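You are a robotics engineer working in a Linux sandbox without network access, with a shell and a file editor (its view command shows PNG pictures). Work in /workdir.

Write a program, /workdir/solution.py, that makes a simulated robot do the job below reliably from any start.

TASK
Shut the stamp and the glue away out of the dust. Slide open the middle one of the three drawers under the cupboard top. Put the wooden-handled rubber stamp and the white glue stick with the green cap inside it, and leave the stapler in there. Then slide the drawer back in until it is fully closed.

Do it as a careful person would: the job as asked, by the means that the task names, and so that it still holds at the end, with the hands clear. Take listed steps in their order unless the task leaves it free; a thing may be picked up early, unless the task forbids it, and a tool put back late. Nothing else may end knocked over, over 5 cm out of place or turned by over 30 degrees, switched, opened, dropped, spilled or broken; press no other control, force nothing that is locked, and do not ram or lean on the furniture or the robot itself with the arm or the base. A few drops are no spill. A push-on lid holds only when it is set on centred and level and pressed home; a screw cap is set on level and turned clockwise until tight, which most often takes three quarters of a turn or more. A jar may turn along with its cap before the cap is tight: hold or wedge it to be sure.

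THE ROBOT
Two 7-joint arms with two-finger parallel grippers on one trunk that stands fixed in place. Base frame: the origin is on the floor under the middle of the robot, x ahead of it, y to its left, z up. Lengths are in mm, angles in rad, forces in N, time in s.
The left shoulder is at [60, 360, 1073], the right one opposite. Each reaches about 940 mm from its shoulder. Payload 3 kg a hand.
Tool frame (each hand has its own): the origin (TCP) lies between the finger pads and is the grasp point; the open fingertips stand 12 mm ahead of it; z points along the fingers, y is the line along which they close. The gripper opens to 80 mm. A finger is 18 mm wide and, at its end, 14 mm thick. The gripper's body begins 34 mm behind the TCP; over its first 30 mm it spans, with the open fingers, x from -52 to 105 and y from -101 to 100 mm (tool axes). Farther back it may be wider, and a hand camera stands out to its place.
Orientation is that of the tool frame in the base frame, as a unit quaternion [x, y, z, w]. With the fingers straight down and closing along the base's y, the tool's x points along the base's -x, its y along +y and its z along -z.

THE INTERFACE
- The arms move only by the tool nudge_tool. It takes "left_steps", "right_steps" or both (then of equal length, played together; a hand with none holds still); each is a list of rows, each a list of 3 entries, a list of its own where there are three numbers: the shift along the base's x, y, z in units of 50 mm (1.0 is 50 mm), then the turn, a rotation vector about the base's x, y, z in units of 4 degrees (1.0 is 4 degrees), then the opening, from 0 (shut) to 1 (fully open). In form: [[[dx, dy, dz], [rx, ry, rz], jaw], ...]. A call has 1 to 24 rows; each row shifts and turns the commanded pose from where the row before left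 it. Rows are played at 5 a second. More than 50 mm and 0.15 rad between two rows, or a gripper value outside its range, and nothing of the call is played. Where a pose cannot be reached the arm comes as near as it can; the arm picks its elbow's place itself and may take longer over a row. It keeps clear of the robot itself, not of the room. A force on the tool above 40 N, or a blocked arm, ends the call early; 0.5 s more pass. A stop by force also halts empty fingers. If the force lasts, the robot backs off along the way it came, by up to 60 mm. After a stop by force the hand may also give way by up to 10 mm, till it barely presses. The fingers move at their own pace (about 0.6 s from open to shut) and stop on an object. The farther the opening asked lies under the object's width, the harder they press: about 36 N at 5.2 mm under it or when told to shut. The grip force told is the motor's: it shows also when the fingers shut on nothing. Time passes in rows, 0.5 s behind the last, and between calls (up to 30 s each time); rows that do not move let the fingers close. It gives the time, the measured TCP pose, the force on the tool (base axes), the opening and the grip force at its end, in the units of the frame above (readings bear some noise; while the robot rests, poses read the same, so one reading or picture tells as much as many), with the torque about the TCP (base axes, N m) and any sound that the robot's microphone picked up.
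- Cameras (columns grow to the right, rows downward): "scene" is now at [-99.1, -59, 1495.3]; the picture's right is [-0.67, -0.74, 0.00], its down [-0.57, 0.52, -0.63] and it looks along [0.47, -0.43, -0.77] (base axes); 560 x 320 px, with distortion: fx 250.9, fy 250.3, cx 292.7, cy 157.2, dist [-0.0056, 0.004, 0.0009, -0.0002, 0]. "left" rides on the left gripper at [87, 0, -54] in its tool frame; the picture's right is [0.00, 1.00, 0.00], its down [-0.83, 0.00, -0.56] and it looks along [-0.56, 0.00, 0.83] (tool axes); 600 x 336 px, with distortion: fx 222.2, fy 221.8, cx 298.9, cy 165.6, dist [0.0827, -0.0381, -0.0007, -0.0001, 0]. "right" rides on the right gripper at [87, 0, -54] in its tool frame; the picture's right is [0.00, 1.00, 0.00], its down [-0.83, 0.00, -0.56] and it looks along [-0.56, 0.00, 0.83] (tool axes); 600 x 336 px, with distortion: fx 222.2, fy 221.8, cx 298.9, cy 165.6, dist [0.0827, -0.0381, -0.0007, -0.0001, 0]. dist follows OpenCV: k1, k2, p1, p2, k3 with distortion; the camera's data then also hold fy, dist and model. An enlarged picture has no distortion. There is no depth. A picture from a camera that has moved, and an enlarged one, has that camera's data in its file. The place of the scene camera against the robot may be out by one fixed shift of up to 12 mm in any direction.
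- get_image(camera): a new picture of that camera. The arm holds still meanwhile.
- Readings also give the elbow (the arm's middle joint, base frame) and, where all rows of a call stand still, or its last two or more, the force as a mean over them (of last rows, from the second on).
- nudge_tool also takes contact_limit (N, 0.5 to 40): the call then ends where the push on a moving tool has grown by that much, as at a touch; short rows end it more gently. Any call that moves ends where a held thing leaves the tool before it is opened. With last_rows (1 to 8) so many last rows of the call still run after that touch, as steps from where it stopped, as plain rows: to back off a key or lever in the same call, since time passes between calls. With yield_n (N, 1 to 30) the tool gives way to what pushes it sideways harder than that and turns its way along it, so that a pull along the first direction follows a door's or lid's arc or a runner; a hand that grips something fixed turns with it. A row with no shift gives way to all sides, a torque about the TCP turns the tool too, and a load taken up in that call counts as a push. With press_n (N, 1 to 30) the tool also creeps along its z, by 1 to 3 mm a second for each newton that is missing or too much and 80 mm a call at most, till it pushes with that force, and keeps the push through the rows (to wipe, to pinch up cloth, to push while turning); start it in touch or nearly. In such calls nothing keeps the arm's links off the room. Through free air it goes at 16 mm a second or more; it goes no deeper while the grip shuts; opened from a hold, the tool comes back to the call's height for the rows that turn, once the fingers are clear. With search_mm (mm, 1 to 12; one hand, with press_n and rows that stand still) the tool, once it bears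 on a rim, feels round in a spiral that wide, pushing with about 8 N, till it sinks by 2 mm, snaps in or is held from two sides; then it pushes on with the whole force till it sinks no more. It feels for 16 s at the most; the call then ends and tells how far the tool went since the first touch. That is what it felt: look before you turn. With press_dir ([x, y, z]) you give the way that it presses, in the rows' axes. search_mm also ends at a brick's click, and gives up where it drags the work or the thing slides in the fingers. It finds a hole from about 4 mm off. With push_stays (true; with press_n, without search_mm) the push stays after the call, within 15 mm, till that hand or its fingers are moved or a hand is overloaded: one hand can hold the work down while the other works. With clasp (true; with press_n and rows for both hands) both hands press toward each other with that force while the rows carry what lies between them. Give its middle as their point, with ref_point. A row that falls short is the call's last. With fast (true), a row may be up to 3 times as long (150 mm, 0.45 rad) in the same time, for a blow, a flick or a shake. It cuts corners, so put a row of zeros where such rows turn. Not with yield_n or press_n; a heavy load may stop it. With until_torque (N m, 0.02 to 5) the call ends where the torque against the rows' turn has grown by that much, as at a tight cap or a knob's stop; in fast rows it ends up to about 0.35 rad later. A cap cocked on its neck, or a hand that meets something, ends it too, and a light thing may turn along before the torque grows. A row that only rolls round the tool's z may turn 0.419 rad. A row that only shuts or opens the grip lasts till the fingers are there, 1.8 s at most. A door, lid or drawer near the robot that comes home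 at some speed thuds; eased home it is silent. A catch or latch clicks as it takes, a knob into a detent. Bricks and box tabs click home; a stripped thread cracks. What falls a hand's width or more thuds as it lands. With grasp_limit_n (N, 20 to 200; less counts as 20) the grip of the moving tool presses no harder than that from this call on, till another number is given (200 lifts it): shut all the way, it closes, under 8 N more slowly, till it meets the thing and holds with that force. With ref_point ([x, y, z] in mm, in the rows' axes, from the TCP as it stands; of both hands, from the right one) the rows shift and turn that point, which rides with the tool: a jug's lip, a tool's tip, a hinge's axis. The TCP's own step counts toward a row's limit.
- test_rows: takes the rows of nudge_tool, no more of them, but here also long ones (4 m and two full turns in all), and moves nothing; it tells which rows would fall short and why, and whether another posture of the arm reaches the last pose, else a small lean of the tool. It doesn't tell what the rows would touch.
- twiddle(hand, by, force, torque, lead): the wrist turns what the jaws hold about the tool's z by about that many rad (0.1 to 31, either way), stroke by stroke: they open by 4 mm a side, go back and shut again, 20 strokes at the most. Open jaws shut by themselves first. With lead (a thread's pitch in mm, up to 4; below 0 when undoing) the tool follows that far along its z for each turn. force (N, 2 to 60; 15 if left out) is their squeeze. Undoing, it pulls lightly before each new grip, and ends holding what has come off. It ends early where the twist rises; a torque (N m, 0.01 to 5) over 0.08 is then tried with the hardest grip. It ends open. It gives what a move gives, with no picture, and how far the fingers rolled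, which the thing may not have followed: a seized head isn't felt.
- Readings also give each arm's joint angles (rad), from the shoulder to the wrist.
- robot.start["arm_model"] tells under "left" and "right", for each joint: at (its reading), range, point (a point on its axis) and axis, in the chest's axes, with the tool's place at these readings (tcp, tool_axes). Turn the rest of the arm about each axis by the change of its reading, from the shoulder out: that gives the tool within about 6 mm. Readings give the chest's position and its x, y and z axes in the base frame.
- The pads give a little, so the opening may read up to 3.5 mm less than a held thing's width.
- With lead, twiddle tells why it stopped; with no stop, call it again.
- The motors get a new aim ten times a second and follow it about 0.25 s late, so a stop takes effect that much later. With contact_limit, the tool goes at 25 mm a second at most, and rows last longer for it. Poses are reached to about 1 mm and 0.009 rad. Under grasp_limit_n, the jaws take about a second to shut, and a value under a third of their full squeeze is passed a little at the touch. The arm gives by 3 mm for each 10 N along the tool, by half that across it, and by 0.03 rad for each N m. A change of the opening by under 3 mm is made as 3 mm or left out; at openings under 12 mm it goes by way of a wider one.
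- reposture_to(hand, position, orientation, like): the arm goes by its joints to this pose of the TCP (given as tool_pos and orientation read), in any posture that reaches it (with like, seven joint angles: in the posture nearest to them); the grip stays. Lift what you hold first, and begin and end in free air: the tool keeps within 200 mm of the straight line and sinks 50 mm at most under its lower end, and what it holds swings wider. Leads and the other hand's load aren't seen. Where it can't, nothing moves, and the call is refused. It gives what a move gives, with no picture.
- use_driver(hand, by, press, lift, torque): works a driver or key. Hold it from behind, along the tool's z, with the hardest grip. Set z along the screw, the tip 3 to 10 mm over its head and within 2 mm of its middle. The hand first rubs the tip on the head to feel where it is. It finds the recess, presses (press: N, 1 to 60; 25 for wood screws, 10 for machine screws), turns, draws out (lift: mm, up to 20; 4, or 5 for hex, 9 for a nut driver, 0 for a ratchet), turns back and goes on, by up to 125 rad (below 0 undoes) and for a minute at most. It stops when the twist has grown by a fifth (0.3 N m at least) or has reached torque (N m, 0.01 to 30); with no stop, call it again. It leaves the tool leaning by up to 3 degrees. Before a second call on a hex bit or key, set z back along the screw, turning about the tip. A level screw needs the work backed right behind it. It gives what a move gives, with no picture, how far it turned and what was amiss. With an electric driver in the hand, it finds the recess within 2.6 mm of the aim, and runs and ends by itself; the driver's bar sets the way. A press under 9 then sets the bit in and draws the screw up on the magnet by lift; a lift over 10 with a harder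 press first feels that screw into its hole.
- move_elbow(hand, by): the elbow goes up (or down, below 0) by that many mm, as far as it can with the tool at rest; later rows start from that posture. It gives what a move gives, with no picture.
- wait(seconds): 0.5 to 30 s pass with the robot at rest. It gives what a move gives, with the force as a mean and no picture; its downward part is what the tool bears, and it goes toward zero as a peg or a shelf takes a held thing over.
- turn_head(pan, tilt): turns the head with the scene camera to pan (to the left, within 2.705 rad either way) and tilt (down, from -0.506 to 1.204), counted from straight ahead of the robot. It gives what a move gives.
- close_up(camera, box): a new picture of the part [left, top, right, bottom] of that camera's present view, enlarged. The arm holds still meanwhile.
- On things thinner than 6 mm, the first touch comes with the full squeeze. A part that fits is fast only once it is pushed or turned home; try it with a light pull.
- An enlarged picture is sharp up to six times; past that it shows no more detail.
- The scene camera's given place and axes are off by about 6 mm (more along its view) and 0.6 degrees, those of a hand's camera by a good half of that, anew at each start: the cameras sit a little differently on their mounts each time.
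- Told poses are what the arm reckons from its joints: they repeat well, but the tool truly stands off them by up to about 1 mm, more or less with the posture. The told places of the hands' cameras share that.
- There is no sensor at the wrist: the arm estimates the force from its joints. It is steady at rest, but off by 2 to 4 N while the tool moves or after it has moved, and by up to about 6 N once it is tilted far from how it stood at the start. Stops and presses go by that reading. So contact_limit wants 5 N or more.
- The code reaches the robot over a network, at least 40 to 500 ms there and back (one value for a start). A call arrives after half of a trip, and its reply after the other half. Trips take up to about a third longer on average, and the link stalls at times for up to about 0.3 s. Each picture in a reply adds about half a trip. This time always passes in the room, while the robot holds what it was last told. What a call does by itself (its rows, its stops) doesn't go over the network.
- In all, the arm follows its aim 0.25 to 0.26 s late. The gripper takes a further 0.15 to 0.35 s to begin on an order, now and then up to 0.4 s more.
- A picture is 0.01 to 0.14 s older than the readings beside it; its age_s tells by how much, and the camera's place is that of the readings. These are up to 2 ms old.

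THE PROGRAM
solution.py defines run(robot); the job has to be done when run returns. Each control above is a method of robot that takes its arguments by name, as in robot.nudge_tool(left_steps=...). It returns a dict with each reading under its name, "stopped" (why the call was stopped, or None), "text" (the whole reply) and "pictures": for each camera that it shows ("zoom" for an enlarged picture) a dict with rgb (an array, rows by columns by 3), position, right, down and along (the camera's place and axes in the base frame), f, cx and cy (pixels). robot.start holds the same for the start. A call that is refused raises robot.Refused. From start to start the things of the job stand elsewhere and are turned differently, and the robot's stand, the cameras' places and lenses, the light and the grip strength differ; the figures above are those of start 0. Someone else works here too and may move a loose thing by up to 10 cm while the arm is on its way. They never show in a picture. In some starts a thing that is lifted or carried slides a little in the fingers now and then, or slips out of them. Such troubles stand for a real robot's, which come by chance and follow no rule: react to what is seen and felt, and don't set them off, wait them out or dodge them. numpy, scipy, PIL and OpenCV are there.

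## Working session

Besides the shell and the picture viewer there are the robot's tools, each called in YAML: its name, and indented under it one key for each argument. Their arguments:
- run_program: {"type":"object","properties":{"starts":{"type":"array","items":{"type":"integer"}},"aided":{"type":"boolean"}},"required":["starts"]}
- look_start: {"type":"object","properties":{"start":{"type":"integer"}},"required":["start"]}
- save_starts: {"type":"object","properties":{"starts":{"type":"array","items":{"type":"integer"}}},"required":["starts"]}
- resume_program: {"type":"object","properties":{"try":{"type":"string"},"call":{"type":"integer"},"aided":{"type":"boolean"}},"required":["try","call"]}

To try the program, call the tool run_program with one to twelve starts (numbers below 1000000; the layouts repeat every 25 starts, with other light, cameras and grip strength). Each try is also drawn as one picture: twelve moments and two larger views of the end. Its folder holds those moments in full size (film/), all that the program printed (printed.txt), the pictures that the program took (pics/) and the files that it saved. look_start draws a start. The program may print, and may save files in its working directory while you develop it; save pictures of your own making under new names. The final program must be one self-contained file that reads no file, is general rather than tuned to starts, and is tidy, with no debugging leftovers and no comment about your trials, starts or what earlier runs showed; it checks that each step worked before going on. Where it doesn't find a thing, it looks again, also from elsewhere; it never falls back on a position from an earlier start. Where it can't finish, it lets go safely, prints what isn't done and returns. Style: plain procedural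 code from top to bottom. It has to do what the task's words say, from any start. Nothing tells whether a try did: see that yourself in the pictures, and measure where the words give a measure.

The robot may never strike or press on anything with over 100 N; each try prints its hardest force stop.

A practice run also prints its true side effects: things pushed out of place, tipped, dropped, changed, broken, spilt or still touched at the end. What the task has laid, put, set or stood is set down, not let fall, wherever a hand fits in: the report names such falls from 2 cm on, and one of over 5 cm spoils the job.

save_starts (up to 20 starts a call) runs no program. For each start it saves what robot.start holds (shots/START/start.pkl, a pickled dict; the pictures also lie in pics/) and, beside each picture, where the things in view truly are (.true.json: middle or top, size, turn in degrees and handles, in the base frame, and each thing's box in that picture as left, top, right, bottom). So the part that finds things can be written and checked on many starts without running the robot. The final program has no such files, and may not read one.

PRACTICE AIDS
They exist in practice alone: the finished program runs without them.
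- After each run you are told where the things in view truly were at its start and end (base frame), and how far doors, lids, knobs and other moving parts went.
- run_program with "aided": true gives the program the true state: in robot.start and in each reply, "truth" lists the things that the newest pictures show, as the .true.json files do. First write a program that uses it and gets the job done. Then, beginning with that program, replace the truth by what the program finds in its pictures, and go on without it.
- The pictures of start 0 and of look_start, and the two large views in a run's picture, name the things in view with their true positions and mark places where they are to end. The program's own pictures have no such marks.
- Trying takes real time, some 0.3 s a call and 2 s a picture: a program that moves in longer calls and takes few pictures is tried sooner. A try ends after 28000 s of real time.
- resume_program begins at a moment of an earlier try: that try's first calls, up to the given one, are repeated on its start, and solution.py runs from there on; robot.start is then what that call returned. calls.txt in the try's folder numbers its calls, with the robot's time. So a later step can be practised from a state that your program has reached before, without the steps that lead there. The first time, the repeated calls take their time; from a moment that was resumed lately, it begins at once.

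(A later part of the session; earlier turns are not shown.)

```bash
cd /workdir; cat src/30_see.py src/35_look.py
```

```text
# ---------------------------------------------------------------- pictures

FINGER_OUTLINE = np.array([(160, 220), (228, 220), (228, 285), (165, 336), (0, 336), (0, 315), (70, 295)])
PAD_OUTLINE = np.array([(9, 48, -5), (9, 47.3, 8.6), (9, 38, 8.8), (3, 36, 6.7), (-3, 36.7, 3), (-9, 40, 5),
                        (-9, 39.4, -5), (-9, 47.2, -5)])


def ramp(values, low, high):
    """-1 at low and beyond, +1 at high and beyond."""
    return np.clip((2 * values - low - high) / (high - low), -1, 1).astype(np.float32)


def material_layers(rgb, free):
    """For each material, from -1 to 1, how well each pixel suits it.

    The stamp's beech differs from the cupboard's oak only by a few degrees of hue.
    """
    red, green, blue = cv2.split(cv2.GaussianBlur(rgb, (0, 0), 0.8) + 1)
    warmth = (red - blue) / red
    wood = np.minimum(ramp(warmth, 0.22, 0.38), ramp(red / green, 1.1, 1.2))
    soft = cv2.split((cv2.GaussianBlur(rgb, (0, 0), 1.2) / 255) ** 1.5)
    hue = np.degrees(np.arctan2(soft[0] - soft[1], soft[1] - soft[2]))
    oak = free & (wood > 0) & (hue > 36) & (hue < 56)
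    oak_hue, oak_red = (np.median(hue[oak]), np.median(red[oak])) if oak.any() else (45, 128)
    redder = hue - cv2.medianBlur(np.uint8(np.where(oak, hue, oak_hue) * 4 + 0.5), 121) / 4
    return {"beech": np.min([wood, ramp(redder, 0.8, 3.6), ramp(redder, 14, 10)], 0),
            "green": ramp((green - np.maximum(red, blue)) / green, 0.05, 0.3),
            "metal": ramp(warmth, 0.55, 0.1),
            "plain": -wood,
            "dull": np.min([-wood, ramp(blue / oak_red, 0.95, 0.75), ramp(blue / green, 1.5, 1.25)], 0)}


def edge_layers(rgb):
    """The cosine and sine of twice the edges' direction, weighted by how clear the edges are."""
    down, across = np.gradient(np.log(cv2.GaussianBlur(rgb, (0, 0), 0.7) + 12), axis=(0, 1))
    products = (across ** 2 + down ** 2, across ** 2 - down ** 2, 2 * across * down)
    strength, upright, slant = (cv2.GaussianBlur(product.mean(2), (0, 0), 0.8) for product in products)
    strength += 0.5 * cv2.GaussianBlur(strength, (0, 0), 4) + 1e-4
    return {"upright": upright / strength, "slant": slant / strength}


def make_view(picture):
    """A hand camera's picture as undistorted layers, which are zero where the fingers hide the room."""
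    lens = np.array([[picture["f"], 0, picture["cx"]], [0, picture["fy"], picture["cy"]], [0, 0, 1]])
    rgb = np.asarray(picture["rgb"], np.float32)
    free = np.ones(rgb.shape[:2], np.float32)
    cv2.fillPoly(free, [FINGER_OUTLINE, FINGER_OUTLINE * [-1, 1] + [rgb.shape[1], 0]], 0)
    rgb, free = (cv2.undistort(image, lens, np.array(picture["dist"], float)) for image in (rgb, free))
    free = cv2.erode(free, np.ones((3, 3)), borderValue=0) > 0.99
    view = {name: layer * free for name, layer in {**material_layers(rgb, free), **edge_layers(rgb)}.items()}
    axes = np.float32([picture["right"], picture["down"], picture["along"]])
    view.update(free=np.float32(free), light=cv2.GaussianBlur(rgb[..., 1], (0, 0), 0.8) + 2,
                eye=np.float32(picture["position"]), axes=axes, matrix=np.float32(lens @ axes))
    return view


def sample(view, layer, points):
    """The values of one of the view's layers where the points show in it; zero outside the picture."""
    u, v, depth = np.moveaxis((np.float32(points) - view["eye"]) @ view["matrix"].T, -1, 0)
    u, v = (np.where(depth > 10, np.clip(w / np.maximum(depth, 10), -9, 9999), np.float32(-9)) for w in (u, v))
    return cv2.remap(view[layer], u, v, cv2.INTER_LINEAR)


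def grid(*spans):
    """All combinations of the values, one a row."""
    return np.stack(np.meshgrid(*spans, indexing="ij"), -1).reshape(-1, len(spans)).astype(float)


def rate_all(rate, tries):
    """The ratings of many tries, worked out part by part."""
    return np.concatenate([rate(part) for part in np.array_split(tries, len(tries) // 8000 + 1)])


def best_of(rate, tries, steps):
    """The best of the tries, refined on two finer grids round it."""
    best = tries[rate_all(rate, tries).argmax()]
    for scale in (1, 0.5):
        tries = best + scale * grid(*[step * np.arange(-2, 3) if step else [0] for step in steps])
        best = tries[rate(tries).argmax()]
    return best


def unit(vectors):
    """The vectors scaled to a length of one."""
    return vectors / (np.linalg.norm(vectors, axis=-1, keepdims=True) + 1e-9)


def camera_error(views):
    """How far the camera sits from its told place, in the tool frame, going by the black finger pads."""
    def rate(errors):
        total = 0
        for view in views:
            axes = tool_axes(view["pose"])
            for side in (-1, 1):
                corners = view["pose"][:3] + PAD_OUTLINE * [1, side, 1] @ axes.T
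                edges = np.roll(corners, -1, 0) - corners
                outward = np.tile(0.6 * side * unit(np.cross(corners - view["eye"], edges)), (4, 1))
                points = np.concatenate([corners + edges * part for part in (0.2, 0.4, 0.6, 0.8)])
                points = points - (errors @ axes.T)[:, None]
                step = sample(view, "light", points + outward) / sample(view, "light", points - outward)
                total = total + np.tanh(2 * np.log(step)).mean(1)
        return total
    return best_of(rate, grid(*[np.arange(-10.5, 10.6, 0.75)] * 3), [0.4] * 3)


# ---------------------------------------------------------------- finding the handles

def handle_match(view, spots):
    """For each spot (x, y), how much more a handle there looks like metal than what lies beside it."""
    bar = grid([0], np.linspace(-38, 38, 9), [0])
    posts = grid([10, 16, 22], [-HANDLE_HALF, HANDLE_HALF], [0])
    middles = np.c_[spots, np.full(len(spots), HANDLE_Z)][:, None]
    match = 0
    for line, aside in ((bar, [11, 0, 0]), (posts, [0, 13, 0])):
        sides = (middles + line - aside, middles + line + aside)
        beside = np.max([sample(view, "metal", points) for points in sides], 0)
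        seen = np.min([sample(view, "free", points) for points in sides], 0)
        match = match + ((sample(view, "metal", middles + line) - beside) * seen).mean(1) / 2
    return match


def fit_handle(view, guess):
    """The place of the handle near a guess, or None if there is none."""
    spots = guess + grid(*[np.arange(-16, 16.1, 0.5)] * 2)
    match = handle_match(view, spots)
    return spots[match > 0.85 * match.max()].mean(0) if match.max() > 0.55 else None


def spot_drawers(view):
    """Roughly where the middle one of three handles in a row is, or None."""
    spots = grid(np.arange(400, 850, 3), np.arange(-560, 120, 4))
    matches = np.array([rate_all(lambda part: handle_match(view, part), spots + [0, side * DRAWER_PITCH])
                        for side in (-1, 0, 1)])
    best = (matches.sum(0) + matches.min(0)).argmax()
    return spots[best] if matches[:, best].min() > 0.3 else None


# ---------------------------------------------------------------- finding the stamp and the glue

def circle(count):
    """The cosines and sines of so many evenly spaced angles."""
    turns = np.arange(count) * 2 * np.pi / count
    return np.c_[np.cos(turns), np.sin(turns)]


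# What a thing looks like, in its own frame. BODY: points within it, by the layer that they show in.
# RIM: points on its sharp edges, with the edge's direction. LIMB: points on the outline of its round
# parts, as (height, radius, share sideways, share lengthways).
BODY = {"glue": [("green", grid([-6, 6], [-6, 6], [66, 78, 90])), ("plain", grid([-6, 6], [-6, 6], [8, 24, 40]))],
        "stamp": [("beech", np.r_[grid([-24, -8, 8, 24], [-9, 9], [12]), grid([0], [0], [30, 42]),
                                  grid([-7, 7], [-7, 7], [55, 68])])]}
RIM = {"glue": np.c_[circle(16) * 11.8, np.full(16, 95), circle(16)[:, ::-1] * [-1, 1], np.zeros(16)],
       "stamp": np.r_[grid(np.linspace(-27, 27, 10), [-14.7, 14.7], [16], [1], [0], [0]),
                      grid([-30.5, 30.5], np.linspace(-12, 12, 6), [16], [0], [1], [0])]}
LIMB = {"glue": grid(np.linspace(5, 92, 12), [12.3], [-1, 1], [0]),
        "stamp": np.r_[np.c_[np.full(32, 62), np.full(32, 15.4), circle(32)], grid([24, 31], [7.2], [-1, 1], [0])]}
GOOD_MATCH = {"glue": 0.55, "stamp": 0.42}


def turned(vectors, places):
    """Vectors of a thing's own frame along the base's axes, for each of the places."""
    axes = Rotation.from_euler("ZX", places[:, 3:], degrees=True).as_matrix()
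    return np.float32(vectors @ axes.swapaxes(1, 2))


def colour_match(views, name, places):
    """For each place and view, how well the thing's colours show there. A view in which it may be hidden counts little."""
    parts = [(layer, places[:, None, :3] + turned(points, places)) for layer, points in BODY[name]]
    matches = [np.min([sample(view, layer, points).mean(1) for layer, points in parts], 0) for view in views]
    return np.maximum(np.array(matches).T, -0.3)


def outline_match(views, name, places):
    """For each place and view, how well the picture's edges run along the thing's outline."""
    feet, limb = np.float32(places[:, None, :3]), np.float32(LIMB[name])
    rim, along = feet + turned(RIM[name][:, :3], places), turned(RIM[name][:, 3:], places)
    axis = turned(np.array([[0, 0, 1]]), places)
    centres = feet + axis * limb[:, :1]
    matches = []
    for view in views:
        sight = unit(centres - view["eye"])
        sideways = unit(np.cross(sight, axis))
        outward = sideways * limb[:, 2:3] + np.cross(sight, sideways) * limb[:, 3:]
        points = np.concatenate([rim, centres + outward * limb[:, 1:2]], 1)
        normals = np.concatenate([np.cross(rim - view["eye"], along), outward], 1)
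        u, v = np.moveaxis(unit(normals @ view["axes"][:2].T), -1, 0)
        agreement = sample(view, "upright", points) * (u * u - v * v) + sample(view, "slant", points) * 2 * u * v
        matches.append(agreement.mean(1))
    return np.array(matches).T


def thing_match(views, name, places):
    """For each place and view, how well the thing shows there: about 0 for nothing, 1 at best."""
    return 0.4 * colour_match(views, name, places) + outline_match(views, name, places)


def fit_thing(views, name, guess, reach):
    """The place within reach of a guess at which the views show the thing best, and its match in each view."""
    turns = np.arange(-16, 17, 4) if guess[4] else np.arange(0, 180, 12) if name == "stamp" else [0]
    tries = guess + grid(*[np.arange(-reach, reach + 0.1, 2)] * 2, [0], turns, [0])
    place = best_of(lambda places: thing_match(views, name, places).sum(1), tries,
                    [0.8, 0.8, 0, 2 * (len(turns) > 1), 0])
    return place, thing_match(views, name, place[None])[0]


def search(views, name, x, y, z):
    """Fit the thing, standing and lying, where its colours show best over a surface; return the best fit."""
    standing = grid(np.arange(*x, 6), np.arange(*y, 6), [z], [0, 45, 90, 135] if name == "stamp" else [0], [0])
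    lying = grid(np.arange(*x, 9), np.arange(*y, 9), [z + WIDTH[name] / 2], np.arange(0, 360, 20), [90])
    fits = []
    for places, count in ((standing, 4), (lying, 2)):
        rates = rate_all(lambda part: colour_match(views, name, part).sum(1), places)
        for _ in range(count):
            guess = places[rates.argmax()]
            fits.append(fit_thing(views, name, guess, 12))
            rates[np.linalg.norm(places[:, :2] - guess[:2], axis=1) < 18] = -np.inf
    return max(fits, key=lambda fit: fit[1].sum())


# ---------------------------------------------------------------- finding what else stands about

CELL = 5


def cells_over(x, y):
    """The middles of the cells that tile a rectangle, in rows and columns."""
    return np.stack(np.meshgrid(np.arange(*x, CELL), np.arange(*y, CELL), indexing="ij"), -1) + CELL / 2


def unexplained(views, layer, cells, z, solids):
    """The cells away from the known solids that show in a layer at height z in every view that sees them."""
    points = np.concatenate([cells, np.full(cells.shape[:2] + (1,), z)], 2)
    rates = np.array([sample(view, layer, points) for view in views])
    return (rates.min(0) > -0.2) & (rates.max(0) > 0.2) & (gaps(points[:, :, None], 0, solids) > 7)


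def boxes_round(cells, filled, z, least_area):
    """A solid over the heights z round each patch of filled cells, the largest first."""
    patches, count = ndimage.label(ndimage.binary_opening(filled, np.ones((4, 4))))
    solids = []
    for patch in sorted((cells[patches == i + 1] for i in range(count)), key=len, reverse=True):
        if len(patch) * CELL ** 2 > least_area:
            middle, size, yaw = cv2.minAreaRect(np.float32(patch))
            if size[0] < size[1]:
                size, yaw = size[::-1], yaw - 90
            solids.append(np.r_[middle, np.mean(z), np.array(size) / 2 + CELL, (z[1] - z[0]) / 2, yaw, 0])
    return solids


# ---------------------------------------------------------------- looking about

# Poses of the right hand for its camera; x and y count from the middle drawer's handle.
HANDLE_POSES = [(-40, 0, 900, 0, 0, -15), (-30, 25, 930, 0, 0, -18)]
DRAWER_POSES = [(190, 0, 920, 0, 0, -20), (150, 35, 950, -15, 0, -10)]
SURVEY_POSES = [(20, -60, 1040, 0, 0, 22), (170, 40, 1010, 0, 0, 20), (120, 150, 1040, -70, 0, -2),
                (50, 190, 1010, -25, 0, 24)]
FURTHER_POSES = [(-20, 40, 1100, 0, 0, 20), (40, -40, 990, 0, 0, 8), (120, -30, 1000, 25, 0, 20),
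                 (120, 220, 1000, 0, 0, 15)]


def take_view(job):
    """A view from the right hand, as it stands now with open fingers."""
    view = make_view(job["robot"].get_image(camera="right")["pictures"]["right"])
    view["pose"] = measured_pose(job, "right", job["pose"]["right"])
    view["eye"] += tool_axes(view["pose"]) @ job["camera_error"]
    return view


def look_from(job, poses, x=0.0):
    """Views from those of the poses that the right hand can get to."""
    poses = shifted(poses, job["handle"][0] + x, job["handle"][1])
    views = [take_view(job) for pose in poses if travel(job, "right", pose)]
    if not views:
        raise GiveUp("the right hand cannot get to a place to look from")
    return views


def measure_drawer(job):
    """Find the cupboard by its outer handles, and measure how far the middle one stands out. True if seen."""
    for pose in HANDLE_POSES:
        view = look_from(job, [pose])[0]
        right, middle, left = (fit_handle(view, job["handle"] + offset)
                               for offset in ([0, -DRAWER_PITCH], [-job["pulled"], 0], [0, DRAWER_PITCH]))
        if right is not None and middle is not None and left is not None:
            job["handle"] = np.array([(right[0] + left[0]) / 2, middle[1]])
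            job["pulled"] = max(job["handle"][0] - middle[0], 0)
            return True
    return False


def find_drawers(job):
    """Find the row of three drawers, and on the way the place of the hand's camera."""
    for x, y in ((0, 0), (0, 130), (-60, -90), (70, 60)):
        go(job, "right", [shifted(HOME["right"], x, y)], 80)
        job["camera_error"] = np.zeros(3)
        far = take_view(job)
        job["handle"] = spot_drawers(far)
        if job["handle"] is not None:
            job["camera_error"] = camera_error([far] + look_from(job, HANDLE_POSES[:1]))
            if measure_drawer(job):
                return
    raise GiveUp("the three drawers were not found")


def top_spans(job):
    """The ranges of x and y over which things can stand on the cupboard."""
    return job["handle"][0] + np.add(TOP_X, [8, -14]), job["handle"][1] + np.array([-1, 1]) * (TOP_HALF - 10)


def survey(job, names):
    """Find the named things on the cupboard, looking from further places if need be, and the clutter there."""
    job["views"] = []
    for name in names:
        job["place"].pop(name, None)
    for poses in (SURVEY_POSES, FURTHER_POSES):
        go_home(job)
        job["views"] += look_from(job, poses)
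        for name in names:
            place, matches = search(job["views"], name, *top_spans(job), TOP_Z)
            if (matches > GOOD_MATCH[name]).sum() >= 2:
                job["place"][name] = place
        if all(name in job["place"] for name in names):
            break
    cells, known = cells_over(*top_spans(job)), furniture(job)[1:] + thing_solids(job)
    low = unexplained(job["views"], "plain", cells, TOP_Z + 8, known)
    tall = ndimage.binary_closing(low & unexplained(job["views"], "dull", cells, TOP_Z + 35, known), iterations=2)
    job["clutter"] = (boxes_round(cells, low, (TOP_Z, TOP_Z + 22), 1500)
                      + boxes_round(cells, ndimage.binary_dilation(tall) & low, (TOP_Z, TOP_Z + 74), 5000))


def look_in_drawer(job, names):
    """Find the named things in the open drawer, if they are there, and the stapler."""
    go_home(job)
    views = look_from(job, DRAWER_POSES, -job["pulled"])
    x = job["handle"][0] + np.array([INSIDE_X + 5 - job["pulled"], TOP_X[0] + 10])
    y = job["handle"][1] + np.array([-1, 1]) * (INSIDE_HALF - 5)
    for name in names:
        job["place"].pop(name, None)
        place, matches = search(views, name, x, y, FLOOR_Z)
        if matches.mean() > GOOD_MATCH[name]:
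            job["place"][name] = place
    cells = cells_over(x, y)
    dark = boxes_round(cells, unexplained(views, "plain", cells, FLOOR_Z + 46, thing_solids(job)), (FLOOR_Z, 708), 2500)
    if dark and dark[0][4] < 32:
        job["stapler"] = np.r_[dark[0][:3] + [job["pulled"], 0, 0], 75, 19, dark[0][5:]]
    elif job["stapler"] is None:
        raise GiveUp("the open drawer with the stapler in it cannot be seen")


def still_there(job, name):
    """Look again on the way to a thing. True if it, and the other thing on top, are where they were."""
    view = take_view(job)
    for other, place in job["place"].items():
        if place[2] >= TOP_Z:
            near, match = fit_thing([view], other, place, 4)
            spans = [np.clip(middle + np.array([-120, 120]), *span) for middle, span in zip(place, top_spans(job))]
            found, best = search([view], other, *spans, TOP_Z)
            gone = other == name and match[0] < GOOD_MATCH[name] / 2
            elsewhere = best[0] > max(match[0] + 0.1, GOOD_MATCH[other])
            if gone or elsewhere and np.linalg.norm(found[:2] - place[:2]) > (7 if other == name else 25):
                return False
    job["views"].append(view)
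    job["place"][name], _ = fit_thing(job["views"], name, job["place"][name], 2)
    return True
```

```bash
cd /workdir; cat dev/hooks.py dev/fake.py dev/smoke.py dev/mp.py; for s in 27 42 44; do echo == $s; grep -v ' mv ' runs/016_start$s/log.txt | cut -c1-220; ls runs/016_start$s | tr '\n' ' '; done
```

```text
# ---------------------------------------------------------------- DEV HOOKS
import pickle, inspect
np.set_printoptions(precision=1, suppress=True, linewidth=220)
NAMES={'stamp':'rubber stamp','glue':'glue stick'}
COUNT=[0]; TRUE={}; LOGF=open('log.txt','w',buffering=1)
def L(job,*a): print(f"{job['state']['time']:.0f}",*a,file=LOGF)
def note(job,r,where):
    t=r.get('truth'); t=t['things'] if isinstance(t,dict) else t
    T={}
    for a in t or []: T.setdefault(a['name'],{}).update(a)
    for n,a in T.items():
        if 'centre' not in a: continue
        if n in TRUE and 'drawer' not in n and not job['carrying'] and a['centre'][2]>790 and np.linalg.norm(np.subtract(a['centre'],TRUE[n]['centre']))>4 and not TRUE[n].get('held'):
            print('  MOVED',round(job['state']['time']),where,n,TRUE[n]['centre'],a['centre'],a.get('tilt'))
        TRUE[n]=dict(a,held=job['carrying'])
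    if job['carrying']:
        for m in NAMES.values():
            if m in TRUE: TRUE[m]['held']=True
    return T
_take_reading=take_reading
def take_reading(job,reply):
    _take_reading(job,reply); who=[f.function for f in inspect.stack()[1:4]]; note(job,reply,who[-1])
    h='left' if 'slide_by_front' in [f.function for f in inspect.stack()] else 'right'
    L(job,'mv',who,reply[h+'_tool_pos'],'F',reply[h+'_ft_force'],'open',reply[h+'_opening'],'q',reply[h+'_joint angles'],reply['stopped'],[(TRUE[m]['centre'],TRUE[m]['tilt']) for m in NAMES.values() if m in TRUE])
    if reply['stopped'] and 'as much as was asked' not in str(reply['stopped']): print('  STOP',reply['time'],who,reply[h+'_tool_pos'],reply['stopped'])
    if 'heard' in reply['text']: print('  SOUND',reply['time'],who,[l for l in reply['text'].split('\n') if 'heard' in l])
    return reply
def take_view(job):
    r=job["robot"].get_image(camera="right"); view = make_view(r["pictures"]["right"])
    view["pose"] = measured_pose(job, "right", job["pose"]["right"])
    view["eye"] += tool_axes(view["pose"]) @ job["camera_error"]
    who=[f.function for f in inspect.stack()[1:] if f.function not in ('look_from','<listcomp>')][0]; COUNT[0]+=1
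    pickle.dump({'pic':r["pictures"]["right"],'truth':note(job,r,who),'pose':view['pose'],'err':job['camera_error'],'pulled':job['pulled'],'handle':job.get('handle'),'place':dict(job['place'])},open(f'{COUNT[0]:03d}_{who}.pkl','wb'))
    return view
def terr(n,p):
    a=TRUE.get(NAMES[n])
    if a is None: return ''
    c=p[:3]+turned(np.array([[0,0,{'glue':48.5,'stamp':39}[n]]]),p[None])[0,0]
    return f"err {c-a['centre']} {(p[3]-a['yaw']+90)%180-90:.0f} tilt {a['tilt']}"
JOB=[None]
_search=search
def search(views,name,x,y,z):
    p,m=_search(views,name,x,y,z); L(JOB[0],'search',inspect.stack()[1].function,name,p,' '.join(f'{v:.2f}' for v in m),terr(name,p)); return p,m
def wrap(name,after):
    f=globals()[name]
    def g(job,*a,**k):
        JOB[0]=job; r=f(job,*a,**k); after(job,r,*a); return r
    globals()[name]=g
wrap('find_drawers',lambda job,r: L(job,'handle',job['handle'],'cam',job['camera_error'],job['pulled'],TRUE.get('middle cupboard drawer',{}).get('handles')))
wrap('measure_drawer',lambda job,r: L(job,'measure',r,job['handle'],round(job['pulled'],2)))
wrap('survey',lambda job,r,n: L(job,'clutter',len(job['views']),*[c[:7]-np.r_[job['handle'],0,0,0,0,0] for c in job['clutter']]))
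wrap('look_in_drawer',lambda job,r,n: L(job,'stapler',job['stapler'][[0,1,6]]-[job['pulled'],0,0],TRUE.get('stapler',{}).get('centre')))
def _st(job,r,n):
    L(job,'still',n,r,terr(n,job['place'][n]))
    if not r: print('  VETO',round(job['state']['time']),n,terr(n,job['place'][n]))
wrap('still_there',_st)
def _pl(job,w,n): L(job,'plan',n,None if w is None else (w[0].round().tolist(),w[-1].round().tolist()))
wrap('plan_move',_pl)
def _pk(job,r,n,g):
    L(job,'pick',n,r,job['state']['right_opening']);print(n[0].upper() if r else 'nopick '+n,end=' ')
wrap('pick_up',_pk)
def _sd(job,r,g):
    d=job['pose']['right'][2]-g[2];L(job,'down',r,round(d,1));print(('in' if g[2]<790 else 'rest')+f'{d:+.0f}'+('' if r else ' FAILED'),end='; ')
wrap('set_down',_sd)
wrap('shut_drawer',lambda job,r: print('shut',r,round(job['pulled'],1),'t',round(job['state']['time'])))
def _tr(job,r,h,g):
    if not r: L(job,'NOWAY',h,job['pose'][h],g)
wrap('travel',_tr)
import time,json,glob,pickle
for f in ('10_model','20_motion','40_plan'): exec(open(f'/workdir/src/{f}.py').read())
np.set_printoptions(precision=1,suppress=True,linewidth=220)
def LOG(*a): pass
class Fake:
    def __init__(s,d):
        s.q={h:np.array(d[h+'_joint angles']) for h in ('left','right')};s.open={'left':80,'right':80};s.t=0
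    def read(s):
        r={'stopped':None,'time':s.t}
        for h in s.q:
            T=link_frames(s.q[h])[7];M=np.diag(MIRROR[h][:3])
            r[h+'_joint angles']=s.q[h].tolist();r[h+'_tool_pos']=(M@T[:3,3]).tolist();r[h+'_orientation']=Rotation.from_matrix(M@T[:3,:3]@M).as_quat().tolist();r[h+'_opening']=s.open[h]
        return r
    def nudge_tool(s,left_steps=None,right_steps=None,**k):
        h='left' if left_steps else 'right';rows=left_steps or right_steps
        r=s.read();p=np.array(r[h+'_tool_pos']);R=Rotation.from_quat(r[h+'_orientation'])
        for d,w,j in rows:
            assert np.linalg.norm(d)<=1 and np.linalg.norm(w)*4<8.59
            p=p+np.array(d)*50;R=Rotation.from_rotvec(np.array(w)*4,degrees=True)*R
            a=Rotation.from_matrix(R.as_matrix()@FINGERS_DOWN).as_euler('ZXY',degrees=True)*[1,1,-1]
            s.q[h]=follow(h,s.q[h][None],[np.r_[p,a][None]])[0][0,0]
            s.open[h]=j*80 if j else (10 if h=='right' else 18);s.t+=.2
        return s.read()
    def reposture_to(s,hand,position,orientation,like):
        s.drift=max(getattr(s,'drift',0),np.abs(s.q[hand]-like).max())
        s.q[hand]=follow(hand,np.array([like]),[np.r_[position,0,0,0][None]]*2)[0][0,-1];return s.read()
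def truth_of(s):
    T={}
    for f in glob.glob(f'/workdir/shots/{s}/pics/*.true.json'):
        for t in json.load(open(f))['things']:
            if 'centre' in t: T[t['name']]=t
    return T
def mkjob(s):
    d=pickle.load(open(f'/workdir/shots/{s}/start.pkl','rb'));T=truth_of(s);rb=Fake(d)
    h=np.array(T['middle cupboard drawer']['handles'][0][:2])
    job={'robot':rb,'state':rb.read(),'pose':{},'handle':h,'pulled':0,'stapler':box((h[0]+110,h[0]+260),(h[1]-19,h[1]+19),(649,708)),
      'clutter':[box((h[0]+82,h[0]+140),(h[1]-100,h[1]+50),(800,872))],
      'place':{n:np.r_[T[m]['centre'][:2],800,T[m]['yaw']] for n,m in (('stamp','rubber stamp'),('glue','glue stick'))}}
    for hd in ('left','right'): job['pose'][hd]=measured_pose(job,hd,np.zeros(6))
    return job
"""Kinematic smoke test with stubbed perception. usage: smoke.py [lie=glue] [move=1] starts..."""
import sys,os
exec(open('/workdir/dev/fake.py').read())
for f in ('10_model','20_motion','30_see','35_look','40_plan'): exec(open(f'/workdir/src/{f}.py').read())
opt=dict(a.split('=') for a in sys.argv[1:] if '=' in a);rng=np.random.default_rng(int(opt.get('seed',0)))
W={}
class F2(Fake):
    Refused=ZeroDivisionError
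    def __init__(s,n):
        d=pickle.load(open(f'/workdir/shots/{n}/start.pkl','rb'));Fake.__init__(s,d);T=truth_of(n);s.start=s.read();s.held=None;s.log=[]
        h=W['h']=np.array(T['middle cupboard drawer']['handles'][0][:2]);c=T.get('parcel scale',{'centre':np.r_[h+[170,230]]})['centre']
        W['clutter']=[box((h[0]+79,h[0]+150),(h[1]-103,h[1]+53),(800,874)),box((c[0]-114,c[0]+114),(c[1]-89,c[1]+89),(800,822)),box((h[0]+330,h[0]+412),(h[1]+215,h[1]+332),(800,822))]
        W['place']={k:np.r_[T[m]['centre'][:2],800,T[m]['yaw'],0] for k,m in (('stamp','rubber stamp'),('glue','glue stick'))}
        for k in THINGS:
            if opt.get('lie')==k or opt.get('move')==k:
                for _ in range(200):
                    p=W['place'][k].copy();p[3]=rng.uniform(0,360);a=rng.uniform(0,6.3)
                    if 'lie' in opt: p[2]+=WIDTH[k]/2;p[4]=90
                    else: p[:2]+=rng.uniform(40,100)*np.array([np.cos(a),np.sin(a)])
                    b=thing_balls(k,p);job={'handle':h,'place':W['place']}
                    if gaps(b[None,:,:3],b[:,3],W['clutter']+furniture(job)[4:]+thing_solids(job,k))[0]>8 and 50<b[:,0].min()-h[0] and b[:,0].max()-h[0]<430: W['place'][k]=p;break
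                s.log.append(f"{(W['place'][k]-np.r_[h,0,0,0]).round()[[0,1,3]]}")
    def nudge_tool(s,**k):
        r=Fake.nudge_tool(s,**k);R=Rotation.from_quat(r['right_orientation']);p=np.array(r['right_tool_pos'])
        if 'right_steps' in k:
            shut=k['right_steps'][-1][2]==0
            if shut and s.held is None:
                for n,pl in W['place'].items():
                    Q=Rotation.from_euler('ZX',pl[3:],degrees=True)
                    if np.linalg.norm(pl[:3]+Q.apply([0,0,GRIP_Z[n]])-p)<8: s.held=(n,R.inv().apply(pl[:3]-p),R.inv()*Q)
            if s.held:
                n,d,Q=s.held
                if shut: s.open['right']=WIDTH[n]
                else:
                    M=(R*Q).as_matrix();lean=np.degrees(np.arccos(np.clip(M[2,2],-1,1)));foot=p+R.apply(d);z=800 if foot[2]>780 else 649
                    W['place'][n]=np.r_[foot[:2],z+(lean>45)*WIDTH[n]/2,np.degrees(np.arctan2(M[1,0],M[0,0])),90*(lean>45)];s.held=None
                    s.log.append(f"{n[0]}>{'in' if z<700 else 'top'}/{lean:.0f}")
        return s.read()
def take_view(job): return {}
def spot_drawers(v): return W['h'].copy()
def camera_error(v): return np.zeros(3)
def fit_handle(v,g): return np.array(g)
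def still_there(job,n): return True
def search(views,n,x,y,z): return W['place'][n].copy(),np.ones(len(views))*(abs(W['place'][n][2]-z)<30)
def unexplained(v,l,cells,z,s): return np.zeros(cells.shape[:2],bool)
def boxes_round(c,f,z,a): return W['clutter'][:] if a==1500 else [] if a==5000 else [np.r_[c[0,0,0]+120,W['h'][1],679,70,19,30,0,0]]
_travel=travel
def travel(job,h,g):
    r=_travel(job,h,g)
    if not r: job['robot'].log.append(f"NOWAY{(g-np.r_[job['handle'],0,0,0,0]).round()}")
    return r
for n in [int(a) for a in sys.argv[1:] if '=' not in a]:
    t=time.time();rb=F2(n);run(rb);print(n,*rb.log,f'sim {rb.t:.0f} cpu {time.time()-t:.0f}')
import sys,cv2,numpy as np,pickle
out=sys.argv[1]; cols=int(sys.argv[2]); sc=float(sys.argv[3]); ims=[]
for f in sys.argv[4:]:
    im = pickle.load(open(f,'rb'))['pic']['rgb'][:,:,::-1] if f.endswith('.pkl') else cv2.imread(f)
    im=cv2.resize(im,None,fx=sc,fy=sc,interpolation=cv2.INTER_CUBIC)
    cv2.putText(im,f.split('/')[-1],(5,15),0,0.5,(0,255,255),1); ims.append(im)
H=max(i.shape[0] for i in ims)+4; W=max(i.shape[1] for i in ims)+4
ims=[cv2.copyMakeBorder(i,0,H-i.shape[0],0,W-i.shape[1],0) for i in ims]
while len(ims)%cols: ims.append(np.zeros_like(ims[0]))
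cv2.imwrite(out,np.vstack([np.hstack(ims[i:i+cols]) for i in range(0,len(ims),cols)]))
== 27
11 measure True [ 578.8 -245.8] 0.24
11 handle [ 578.8 -245.8] cam [-7.7 -1.9  4. ] 0.24027906617197914 [[579.0, -245.0, 705.0]]
87 stapler [ 483.3 -247.3    0. ] [486.0, -245.0, 665.0]
104 search survey stamp [ 928.8 -110.6  800.    30.     0. ] 0.72 0.74 0.65 0.77 err [-1.2 -2.6  0. ] -2 tilt 0
104 search survey glue [ 879.2 -237.8  800.     0.     0. ] 0.79 0.93 0.15 0.83 err [-1.8 -0.8  0.5] 34 tilt 0
104 clutter 4 [139.  228.5 811.  107.5  90.   11.    0. ] [114.  -21.5 811.   80.   37.5  11.  -90. ] [369.  273.5 811.   60.   37.5  11.  -90. ] [111.5 -19.  837.   77.5  35.   37.   90. ]
110 plan glue ([879.0, -238.0, 876.0, 15.0, 0.0, 10.0], [478.0, -188.0, 725.0, 75.0, 0.0, 10.0])
116 search still_there stamp [ 931.2 -110.2  800.   209.     0. ] 0.80 err [ 1.2 -2.2  0. ] -3 tilt 0
116 search still_there glue [ 882.8 -237.   800.     0.     0. ] 1.07 err [1.8 0.  0.5] 34 tilt 0
116 still glue True err [-0.2 -0.8  0.5] 34 tilt 0
120 search still_there stamp [ 965.8 -111.   815.   286.    90. ] 0.50 err [ -1.7 -13.7 -24. ] 74 tilt 0
120 search still_there glue [ 882. -237.  800.    0.    0.] 1.03 err [1.  0.  0.5] 34 tilt 0
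120 still glue True err [ 0.2 -0.4  0.5] 34 tilt 0
125 pick glue True 23.7
150 search survey stamp [ 929.6 -110.2  800.   212.     0. ] 0.73 0.78 0.64 0.73 err [-0.4 -2.2  0. ] 0 tilt 0
150 search survey glue [ 874.6 -220.6  812.   200.    90. ] 0.83 0.92 0.79 0.88 err [ 0. -0. -1.] 0 tilt 90
150 clutter 4 [139.  228.5 811.  107.5  90.   11.    0. ] [113.4 -21.8 811.   80.9  36.8  11.   87.1] [366.5 273.5 811.   60.   40.   11.  -90. ] [111.5 -19.  837.   77.5  35.   37.   90. ]
156 plan glue None
156 plan stamp ([930.0, -110.0, 858.0, 180.0, 0.0, -45.0], [779.0, -146.0, 858.0, 120.0, 0.0, -45.0])
166 search still_there stamp [ 928.  -104.6  800.    32.     0. ] 0.82 err [-2.   3.4  0. ] 0 tilt 0
166 search still_there glue [ 873.8 -215.6  812.   200.    90. ] 0.56 err [-0.8  5.  -1. ] 0 tilt 90
166 still stamp True err [ 0.  -1.4  0. ] -2 tilt 0
170 search still_there stamp [ 928.4 -105.   800.   212.     0. ] 0.67 err [-1.6  3.   0. ] 0 tilt 0
170 search still_there glue [ 862.2 -207.2  812.   192.    90. ] 0.25 err [-5.8 15.2 -1. ] -8 tilt 90
170 still stamp True err [ 0.4 -0.6  0. ] -1 tilt 0
175 pick stamp True 30.0
187 down True 2.0
211 search survey stamp [ 778.8 -149.4  800.   150.     0. ] 0.75 0.75 0.63 0.70 err [-0.2 -1.4  0. ] -1 tilt 0
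211 search survey glue [ 875.  -222.2  812.   200.    90. ] 0.77 0.58 0.78 0.22 err [ 0.4 -1.6 -1. ] 0 tilt 90
211 clutter 4 [139.  228.5 811.  107.5  90.   11.    0. ] [116.5 -21.5 811.   80.   35.   11.  -90. ] [369.  273.5 811.   60.   37.5  11.  -90. ] [114.  -21.5 837.   80.   32.5  37.   90. ]
217 plan stamp ([779.0, -149.0, 858.0, 60.0, 0.0, 0.0], [478.0, -304.0, 707.0, 90.0, 0.0, 0.0])
222 search still_there stamp [ 780.8 -147.   800.   151.     0. ] 0.76 err [1.8 1.  0. ] 0 tilt 0
222 search still_there glue [ 876.8 -216.8  812.   201.    90. ] 0.92 err [ 1.5  3.5 -1. ] 1 tilt 90
222 still stamp True err [ 0.6 -0.6  0. ] -1 tilt 0
226 search still_there stamp [ 780.4 -147.   800.   150.     0. ] 0.89 err [1.4 1.  0. ] -1 tilt 0
226 search still_there glue [ 876.8 -218.2  812.   200.    90. ] 0.92 err [ 2.2  2.4 -1. ] 0 tilt 90
226 still stamp True err [1.  0.2 0. ] 0 tilt 0
232 pick stamp True 29.6
246 down True 1.7
263 search look_in_drawer stamp [ 477.4 -304.6  649.     4.     0. ] 0.72 0.67 err [-0.6  0.4  0. ] -1 tilt 0
263 stapler [ 483.3 -247.3    0. ] [486.0, -245.0, 665.0]
280 search survey glue [ 874.6 -220.6  812.   200.    90. ] 0.87 0.89 0.80 0.88 err [ 0. -0. -1.] 0 tilt 90
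280 clutter 4 [139.  228.5 811.  107.5  90.   11.    0. ] [114.  -21.5 811.   80.   37.5  11.  -90. ] [369.  273.5 811.   60.   37.5  11.   90. ] [111.5 -21.5 837.   80.   35.   37.   90. ]
285 plan glue None
360 measure True [ 579.5 -245.9] 0.6
001_find_drawers.pkl 002_find_drawers.pkl 003_measure_drawer.pkl 004_look_in_drawer.pkl 005_look_in_drawer.pkl 006_survey.pkl 007_survey.pkl 008_survey.pkl 009_survey.pkl 010_still_there.pkl 011_still_there.pkl 012_survey.pkl 013_survey.pkl 014_survey.pkl 015_survey.pkl 016_still_there.pkl 017_still_there.pkl 018_survey.pkl 019_survey.pkl 020_survey.pkl 021_survey.pkl 022_still_there.pkl 023_still_there.pkl 024_look_in_drawer.pkl 025_look_in_drawer.pkl 026_survey.pkl 027_survey.pkl 028_survey.pkl 029_survey.pkl 030_measure_drawer.pkl calls.txt film film.png log.txt pics printed.txt solution.py == 42
10 measure True [ 577.4 -246.2] 0.3
10 handle [ 577.4 -246.2] cam [-5.8  2.2  2.4] 0.3027294861875589 [[579.0, -245.0, 705.0]]
78 stapler [ 484.4 -247.7    0. ] [485.0, -245.0, 665.0]
92 search survey stamp [913. -77. 800. 140.   0.] 0.60 0.78 0.77 0.80 err [-5. -2.  0.] 0 tilt 0
92 search survey glue [ 773. -371.  800.    0.    0.] 0.89 0.94 0.84 0.81 err [ 1.  -1.   0.5] -85 tilt 0
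92 clutter 4 [166.5 178.5 811.  115.   90.   11.    0. ] [116.5 -26.5 811.   80.   35.   11.   90. ] [364.  273.5 811.   55.   37.5  11.   90. ] [116.5 -24.  837.   77.5  35.   37.   90. ]
98 plan glue ([773.0, -371.0, 876.0, -75.0, 0.0, 10.0], [476.0, -188.0, 725.0, 75.0, 0.0, 10.0])
103 search still_there stamp [ 805.4 -204.6  815.    18.    90. ] 0.02 err [-100.6 -166.7  -24. ] 58 tilt 0
103 search still_there glue [ 771.  -373.4  800.     0.     0. ] 1.04 err [-1.  -3.4  0.5] -85 tilt 0
103 still glue True err [-0.2 -0.6  0.5] -85 tilt 0
106 search still_there stamp [ 796.2 -208.6  815.     8.    90. ] 0.02 err [-116.4 -172.2  -24. ] 48 tilt 0
106 search still_there glue [ 771.8 -373.4  800.     0.     0. ] 1.04 err [-0.2 -3.4  0.5] -85 tilt 0
106 still glue True err [-0.2 -1.4  0.5] -85 tilt 0
111 pick glue True 24.0
127 down True -0.6
142 search look_in_drawer glue [ 474.8 -193.   649.     0.     0. ] 1.01 0.99 err [-1.2 -2.   0.5] -54 tilt 0
142 stapler [ 484.4 -247.7    0. ] [485.0, -245.0, 665.0]
156 search survey stamp [913.4 -77.  800.  141.    0. ] 0.58 0.77 0.74 0.81 err [-4.6 -2.   0. ] 1 tilt 0
156 clutter 4 [166.5 178.5 811.  115.   90.   11.    0. ] [116.5 -26.5 811.   80.   35.   11.  -90. ] [364.  271.  811.   52.5  37.5  11.   90. ] [116.5 -24.  837.   77.5  35.   37.   90. ]
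161 plan stamp ([913.0, -77.0, 858.0, 210.0, 0.0, -38.0], [817.0, -206.0, 858.0, 150.0, 0.0, -38.0])
171 search still_there stamp [915.4 -76.2 800.  139.    0. ] 0.68 err [-2.6 -1.2  0. ] -1 tilt 0
171 still stamp True err [-3.4 -1.6  0. ] 2 tilt 0
175 search still_there stamp [913.4 -75.8 800.  133.    0. ] 0.51 err [-4.6 -0.8  0. ] -7 tilt 0
175 still stamp True err [-2.6 -1.2  0. ] 2 tilt 0
180 pick stamp True 29.6
205 search survey stamp [ 896.8 -106.   815.   328.    90. ] 0.53 0.65 0.44 0.24 err [-4.9 -3.1 -1. ] 0 tilt 89
205 clutter 4 [166.5 178.5 811.  115.   90.   11.    0. ] [116.5 -26.5 811.   80.   35.   11.   90. ] [364.  273.5 811.   55.   37.5  11.   90. ] [116.5 -24.  837.   77.5  35.   37.   90. ]
210 plan stamp None
279 measure True [ 577.6 -246.3] 0.48
001_find_drawers.pkl 002_find_drawers.pkl 003_measure_drawer.pkl 004_look_in_drawer.pkl 005_look_in_drawer.pkl 006_survey.pkl 007_survey.pkl 008_survey.pkl 009_survey.pkl 010_still_there.pkl 011_still_there.pkl 012_look_in_drawer.pkl 013_look_in_drawer.pkl 014_survey.pkl 015_survey.pkl 016_survey.pkl 017_survey.pkl 018_still_there.pkl 019_still_there.pkl 020_survey.pkl 021_survey.pkl 022_survey.pkl 023_survey.pkl 024_measure_drawer.pkl calls.txt film film.png log.txt pics printed.txt solution.py == 44
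10 measure True [ 529.7 -146.4] 0.23
10 handle [ 529.7 -146.4] cam [-6.3  0.9  2.6] 0.22709845228871473 [[529.0, -145.0, 705.0]]
81 stapler [ 436.7 -147.9    0. ] [438.0, -145.0, 665.0]
96 search survey stamp [ 798.1 -162.4  800.    87.     0. ] 0.50 0.72 0.27 -0.07 err [ 1.1 -1.4  0. ] -1 tilt 0
96 search survey glue [ 744.9 -102.8  800.     0.     0. ] 0.93 1.01 0.89 0.92 err [-0.1 -1.8  0.5] -65 tilt 0
96 clutter 4 [204.  226.  811.  112.5  87.5  11.    0. ] [114.  -24.  811.   77.5  32.5  11.  -90. ] [369.  271.  811.   57.5  37.5  11.   90. ] [114.  -24.  837.   77.5  32.5  37.   90. ]
102 plan glue ([745.0, -103.0, 876.0, 135.0, 0.0, 0.0], [429.0, -204.0, 725.0, 105.0, 0.0, 0.0])
110 search still_there stamp [ 794.5 -160.   800.    80.     0. ] 0.49 err [-2.5  1.   0. ] -8 tilt 0
110 search still_there glue [ 743.3 -100.4  800.     0.     0. ] 0.89 err [-1.7  0.6  0.5] -65 tilt 0
110 still glue True err [-0.5 -1.4  0.5] -65 tilt 0
114 search still_there stamp [ 790.5 -152.4  800.   234.     0. ] 0.31 err [-6.5  8.6  0. ] -34 tilt 0
114 search still_there glue [ 743.3 -100.4  800.     0.     0. ] 0.95 err [-1.7  0.6  0.5] -65 tilt 0
114 still glue True err [-0.5 -1.   0.5] -65 tilt 0
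119 pick glue True 24.0
142 search survey stamp [ 798.9 -162.8  800.   266.     0. ] 0.56 0.68 0.46 0.50 err [ 1.9 -1.8  0. ] -2 tilt 0
142 search survey glue [ 770.5 -113.6  812.    87.    90. ] 0.46 0.70 0.64 0.63 err [ 4.9 -3.1 -1. ] -1 tilt 90
142 clutter 4 [204.  226.  811.  112.5  87.5  11.    0. ] [116.5 -24.  811.   77.5  35.   11.  -90. ] [369.  271.  811.   57.5  37.5  11.   90. ] [114.  -24.  837.   77.5  32.5  37.   90. ]
149 plan glue None
149 plan stamp ([799.0, -163.0, 858.0, 0.0, 0.0, 0.0], [429.0, -204.0, 707.0, 90.0, 0.0, 0.0])
154 search still_there stamp [ 798.1 -161.6  800.   268.     0. ] 0.85 err [ 1.1 -0.6  0. ] 0 tilt 0
154 search still_there glue [ 768.1 -112.4  812.    88.    90. ] 0.84 err [ 2.5 -1.  -1. ] 0 tilt 90
154 still stamp True err [ 1.5 -1.   0. ] -1 tilt 0
158 search still_there stamp [ 797.7 -161.2  800.   269.     0. ] 0.75 err [ 0.7 -0.2  0. ] 1 tilt 0
158 search still_there glue [ 768.5 -112.8  812.    88.    90. ] 0.84 err [ 2.9 -1.4 -1. ] 0 tilt 90
158 still stamp True err [ 1.1 -0.6  0. ] 0 tilt 0
163 pick stamp True 29.7
177 down True -0.3
193 search look_in_drawer stamp [ 428.3 -205.6  649.     0.     0. ] 0.88 0.81 err [ 0.3 -0.6  0. ] 2 tilt 0
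193 stapler [ 436.7 -147.9    0. ] [438.0, -145.0, 665.0]
208 search survey glue [ 769.7 -113.6  812.    87.    90. ] 0.55 0.68 0.67 0.59 err [ 4.1 -3.1 -1. ] -1 tilt 90
208 clutter 4 [204.  226.  811.  112.5  87.5  11.    0. ] [116.5 -24.  811.   77.5  35.   11.  -90. ] [369.  271.  811.   57.5  37.5  11.   90. ] [114.  -24.  837.   77.5  32.5  37.   90. ]
213 plan glue ([846.0, -118.0, 818.0, -3.0, 0.0, 16.0], [770.0, -126.0, 818.0, 150.0, 0.0, 16.0])
217 search still_there glue [ 770.3 -112.4  812.    88.    90. ] 0.85 err [ 4.7 -1.  -1. ] 0 tilt 90
217 still glue True err [ 4.8 -2.3 -1. ] -2 tilt 90
220 search still_there glue [ 788.1 -112.4  812.    88.    90. ] 0.64 err [22.5 -1.  -1. ] 0 tilt 90
220 still glue True err [ 5.3 -1.5 -1. ] -1 tilt 90
225 pick glue True 23.3
241 down True -0.4
266 search survey glue [ 837.5 -174.   812.   240.    90. ] 0.84 0.90 0.83 0.93 err [ 1.5 -2.7 -1. ] 1 tilt 90
266 clutter 4 [204.  226.  811.  112.5  87.5  11.    0. ] [116.5 -24.  811.   77.5  35.   11.  -90. ] [369.  271.  811.   57.5  37.5  11.   90. ] [114.  -24.  837.   77.5  32.5  37.   90. ]
271 plan glue ([772.0, -136.0, 818.0, 150.0, 0.0, 0.0], [810.0, -186.0, 818.0, 150.0, 0.0, 0.0])
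279 search still_there glue [ 830.1 -171.2  812.   238.    90. ] 0.81 err [-5.1  1.5 -1. ] -1 tilt 90
279 still glue True err [ 1.9 -2.8 -1. ] 0 tilt 90
282 search still_there glue [ 831.7 -172.   812.   238.    90. ] 0.76 err [-3.5  0.7 -1. ] -1 tilt 90
282 still glue True err [-0.5 -1.6 -1. ] 0 tilt 90
287 pick glue True 23.3
298 down True -0.4
323 search survey glue [ 877.1 -228.   812.   240.    90. ] 0.88 0.89 0.68 0.84 err [ 2.1 -2.7 -1. ] 0 tilt 90
323 clutter 4 [204.  226.  811.  112.5  87.5  11.    0. ] [116.5 -24.  811.   77.5  35.   11.   90. ] [369.  271.  811.   57.5  37.5  11.   90. ] [114.  -21.5 837.   75.   32.5  37.   90. ]
327 plan glue ([811.0, -190.0, 818.0, 150.0, 0.0, -40.0], [810.0, -206.0, 876.0, -60.0, 0.0, 50.0])
335 search still_there glue [ 872.9 -224.4  812.   240.    90. ] 1.05 err [-2.1  0.9 -1. ] 0 tilt 90
335 still glue True err [ 1.3 -1.9 -1. ] 0 tilt 90
338 search still_there glue [ 873.7 -225.2  812.   240.    90. ] 0.85 err [-1.3  0.1 -1. ] 0 tilt 90
338 still glue True err [-1.1 -0.3 -1. ] 0 tilt 90
343 pick glue True 23.8
361 down True 2.6
365 NOWAY right [ 807.4 -208.2  981.   -59.6    0.    49.8] [ 440. -220. 1060.    0.    0.    0.]
382 search survey glue [ 807.3 -212.8  800.     0.     0. ] 0.83 0.90 0.86 0.56 err [-1.7 -0.8  0.5] 47 tilt 0
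382 clutter 4 [204.  228.5 811.  112.5  90.   11.    0. ] [114.  -24.  811.   77.5  32.5  11.  -90. ] [369.  271.  811.   57.5  37.5  11.   90. ] [114.  -24.  837.   77.5  32.5  37.   90. ]
387 plan glue ([807.0, -213.0, 876.0, -75.0, 0.0, 0.0], [429.0, -88.0, 725.0, 75.0, 0.0, 0.0])
392 search still_there glue [ 808.5 -214.4  800.     0.     0. ] 1.03 err [-0.5 -2.4  0.5] 47 tilt 0
392 still glue True err [-1.3 -1.2  0.5] 47 tilt 0
395 search still_there glue [ 808.5 -213.6  800.     0.     0. ] 1.07 err [-0.5 -1.6  0.5] 47 tilt 0
395 still glue True err [-0.9 -1.2  0.5] 47 tilt 0
400 pick glue True 23.8
416 down True -1.2
431 search look_in_drawer glue [429.9 -91.6 649.    0.    0. ] 0.99 0.89 err [ 1.9 -2.6  0.5] 77 tilt 0
431 stapler [ 436.7 -147.9    0. ] [438.0, -145.0, 665.0]
505 measure True [ 529.9 -146.7] 0.31
001_find_drawers.pkl 002_find_drawers.pkl 003_measure_drawer.pkl 004_look_in_drawer.pkl 005_look_in_drawer.pkl 006_survey.pkl 007_survey.pkl 008_survey.pkl 009_survey.pkl 010_still_there.pkl 011_still_there.pkl 012_survey.pkl 013_survey.pkl 014_survey.pkl 015_survey.pkl 016_still_there.pkl 017_still_there.pkl 018_look_in_drawer.pkl 019_look_in_drawer.pkl 020_survey.pkl 021_survey.pkl 022_survey.pkl 023_survey.pkl 024_still_there.pkl 025_still_there.pkl 026_survey.pkl 027_survey.pkl 028_survey.pkl 029_survey.pkl 030_still_there.pkl 031_still_there.pkl 032_survey.pkl 033_survey.pkl 034_survey.pkl 035_survey.pkl 036_still_there.pkl 037_still_there.pkl 038_survey.pkl 039_survey.pkl 040_survey.pkl 041_survey.pkl 042_still_there.pkl 043_still_there.pkl 044_look_in_drawer.pkl 045_look_in_drawer.pkl 046_measure_drawer.pkl calls.txt film film.png log.txt pics printed.txt solution.py 
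```

```bash
cd /workdir; python3 dev/mp.py /tmp/m.png 2 1.0 runs/016_start27/01[2345]_survey.pkl runs/016_start42/01[89]*.pkl runs/016_start42/02[01]_survey.pkl; nproc; free -g | head -2
```

```text
2
               total        used        free      shared  buff/cache   available
Mem:               3           0           3           0           0           3
```

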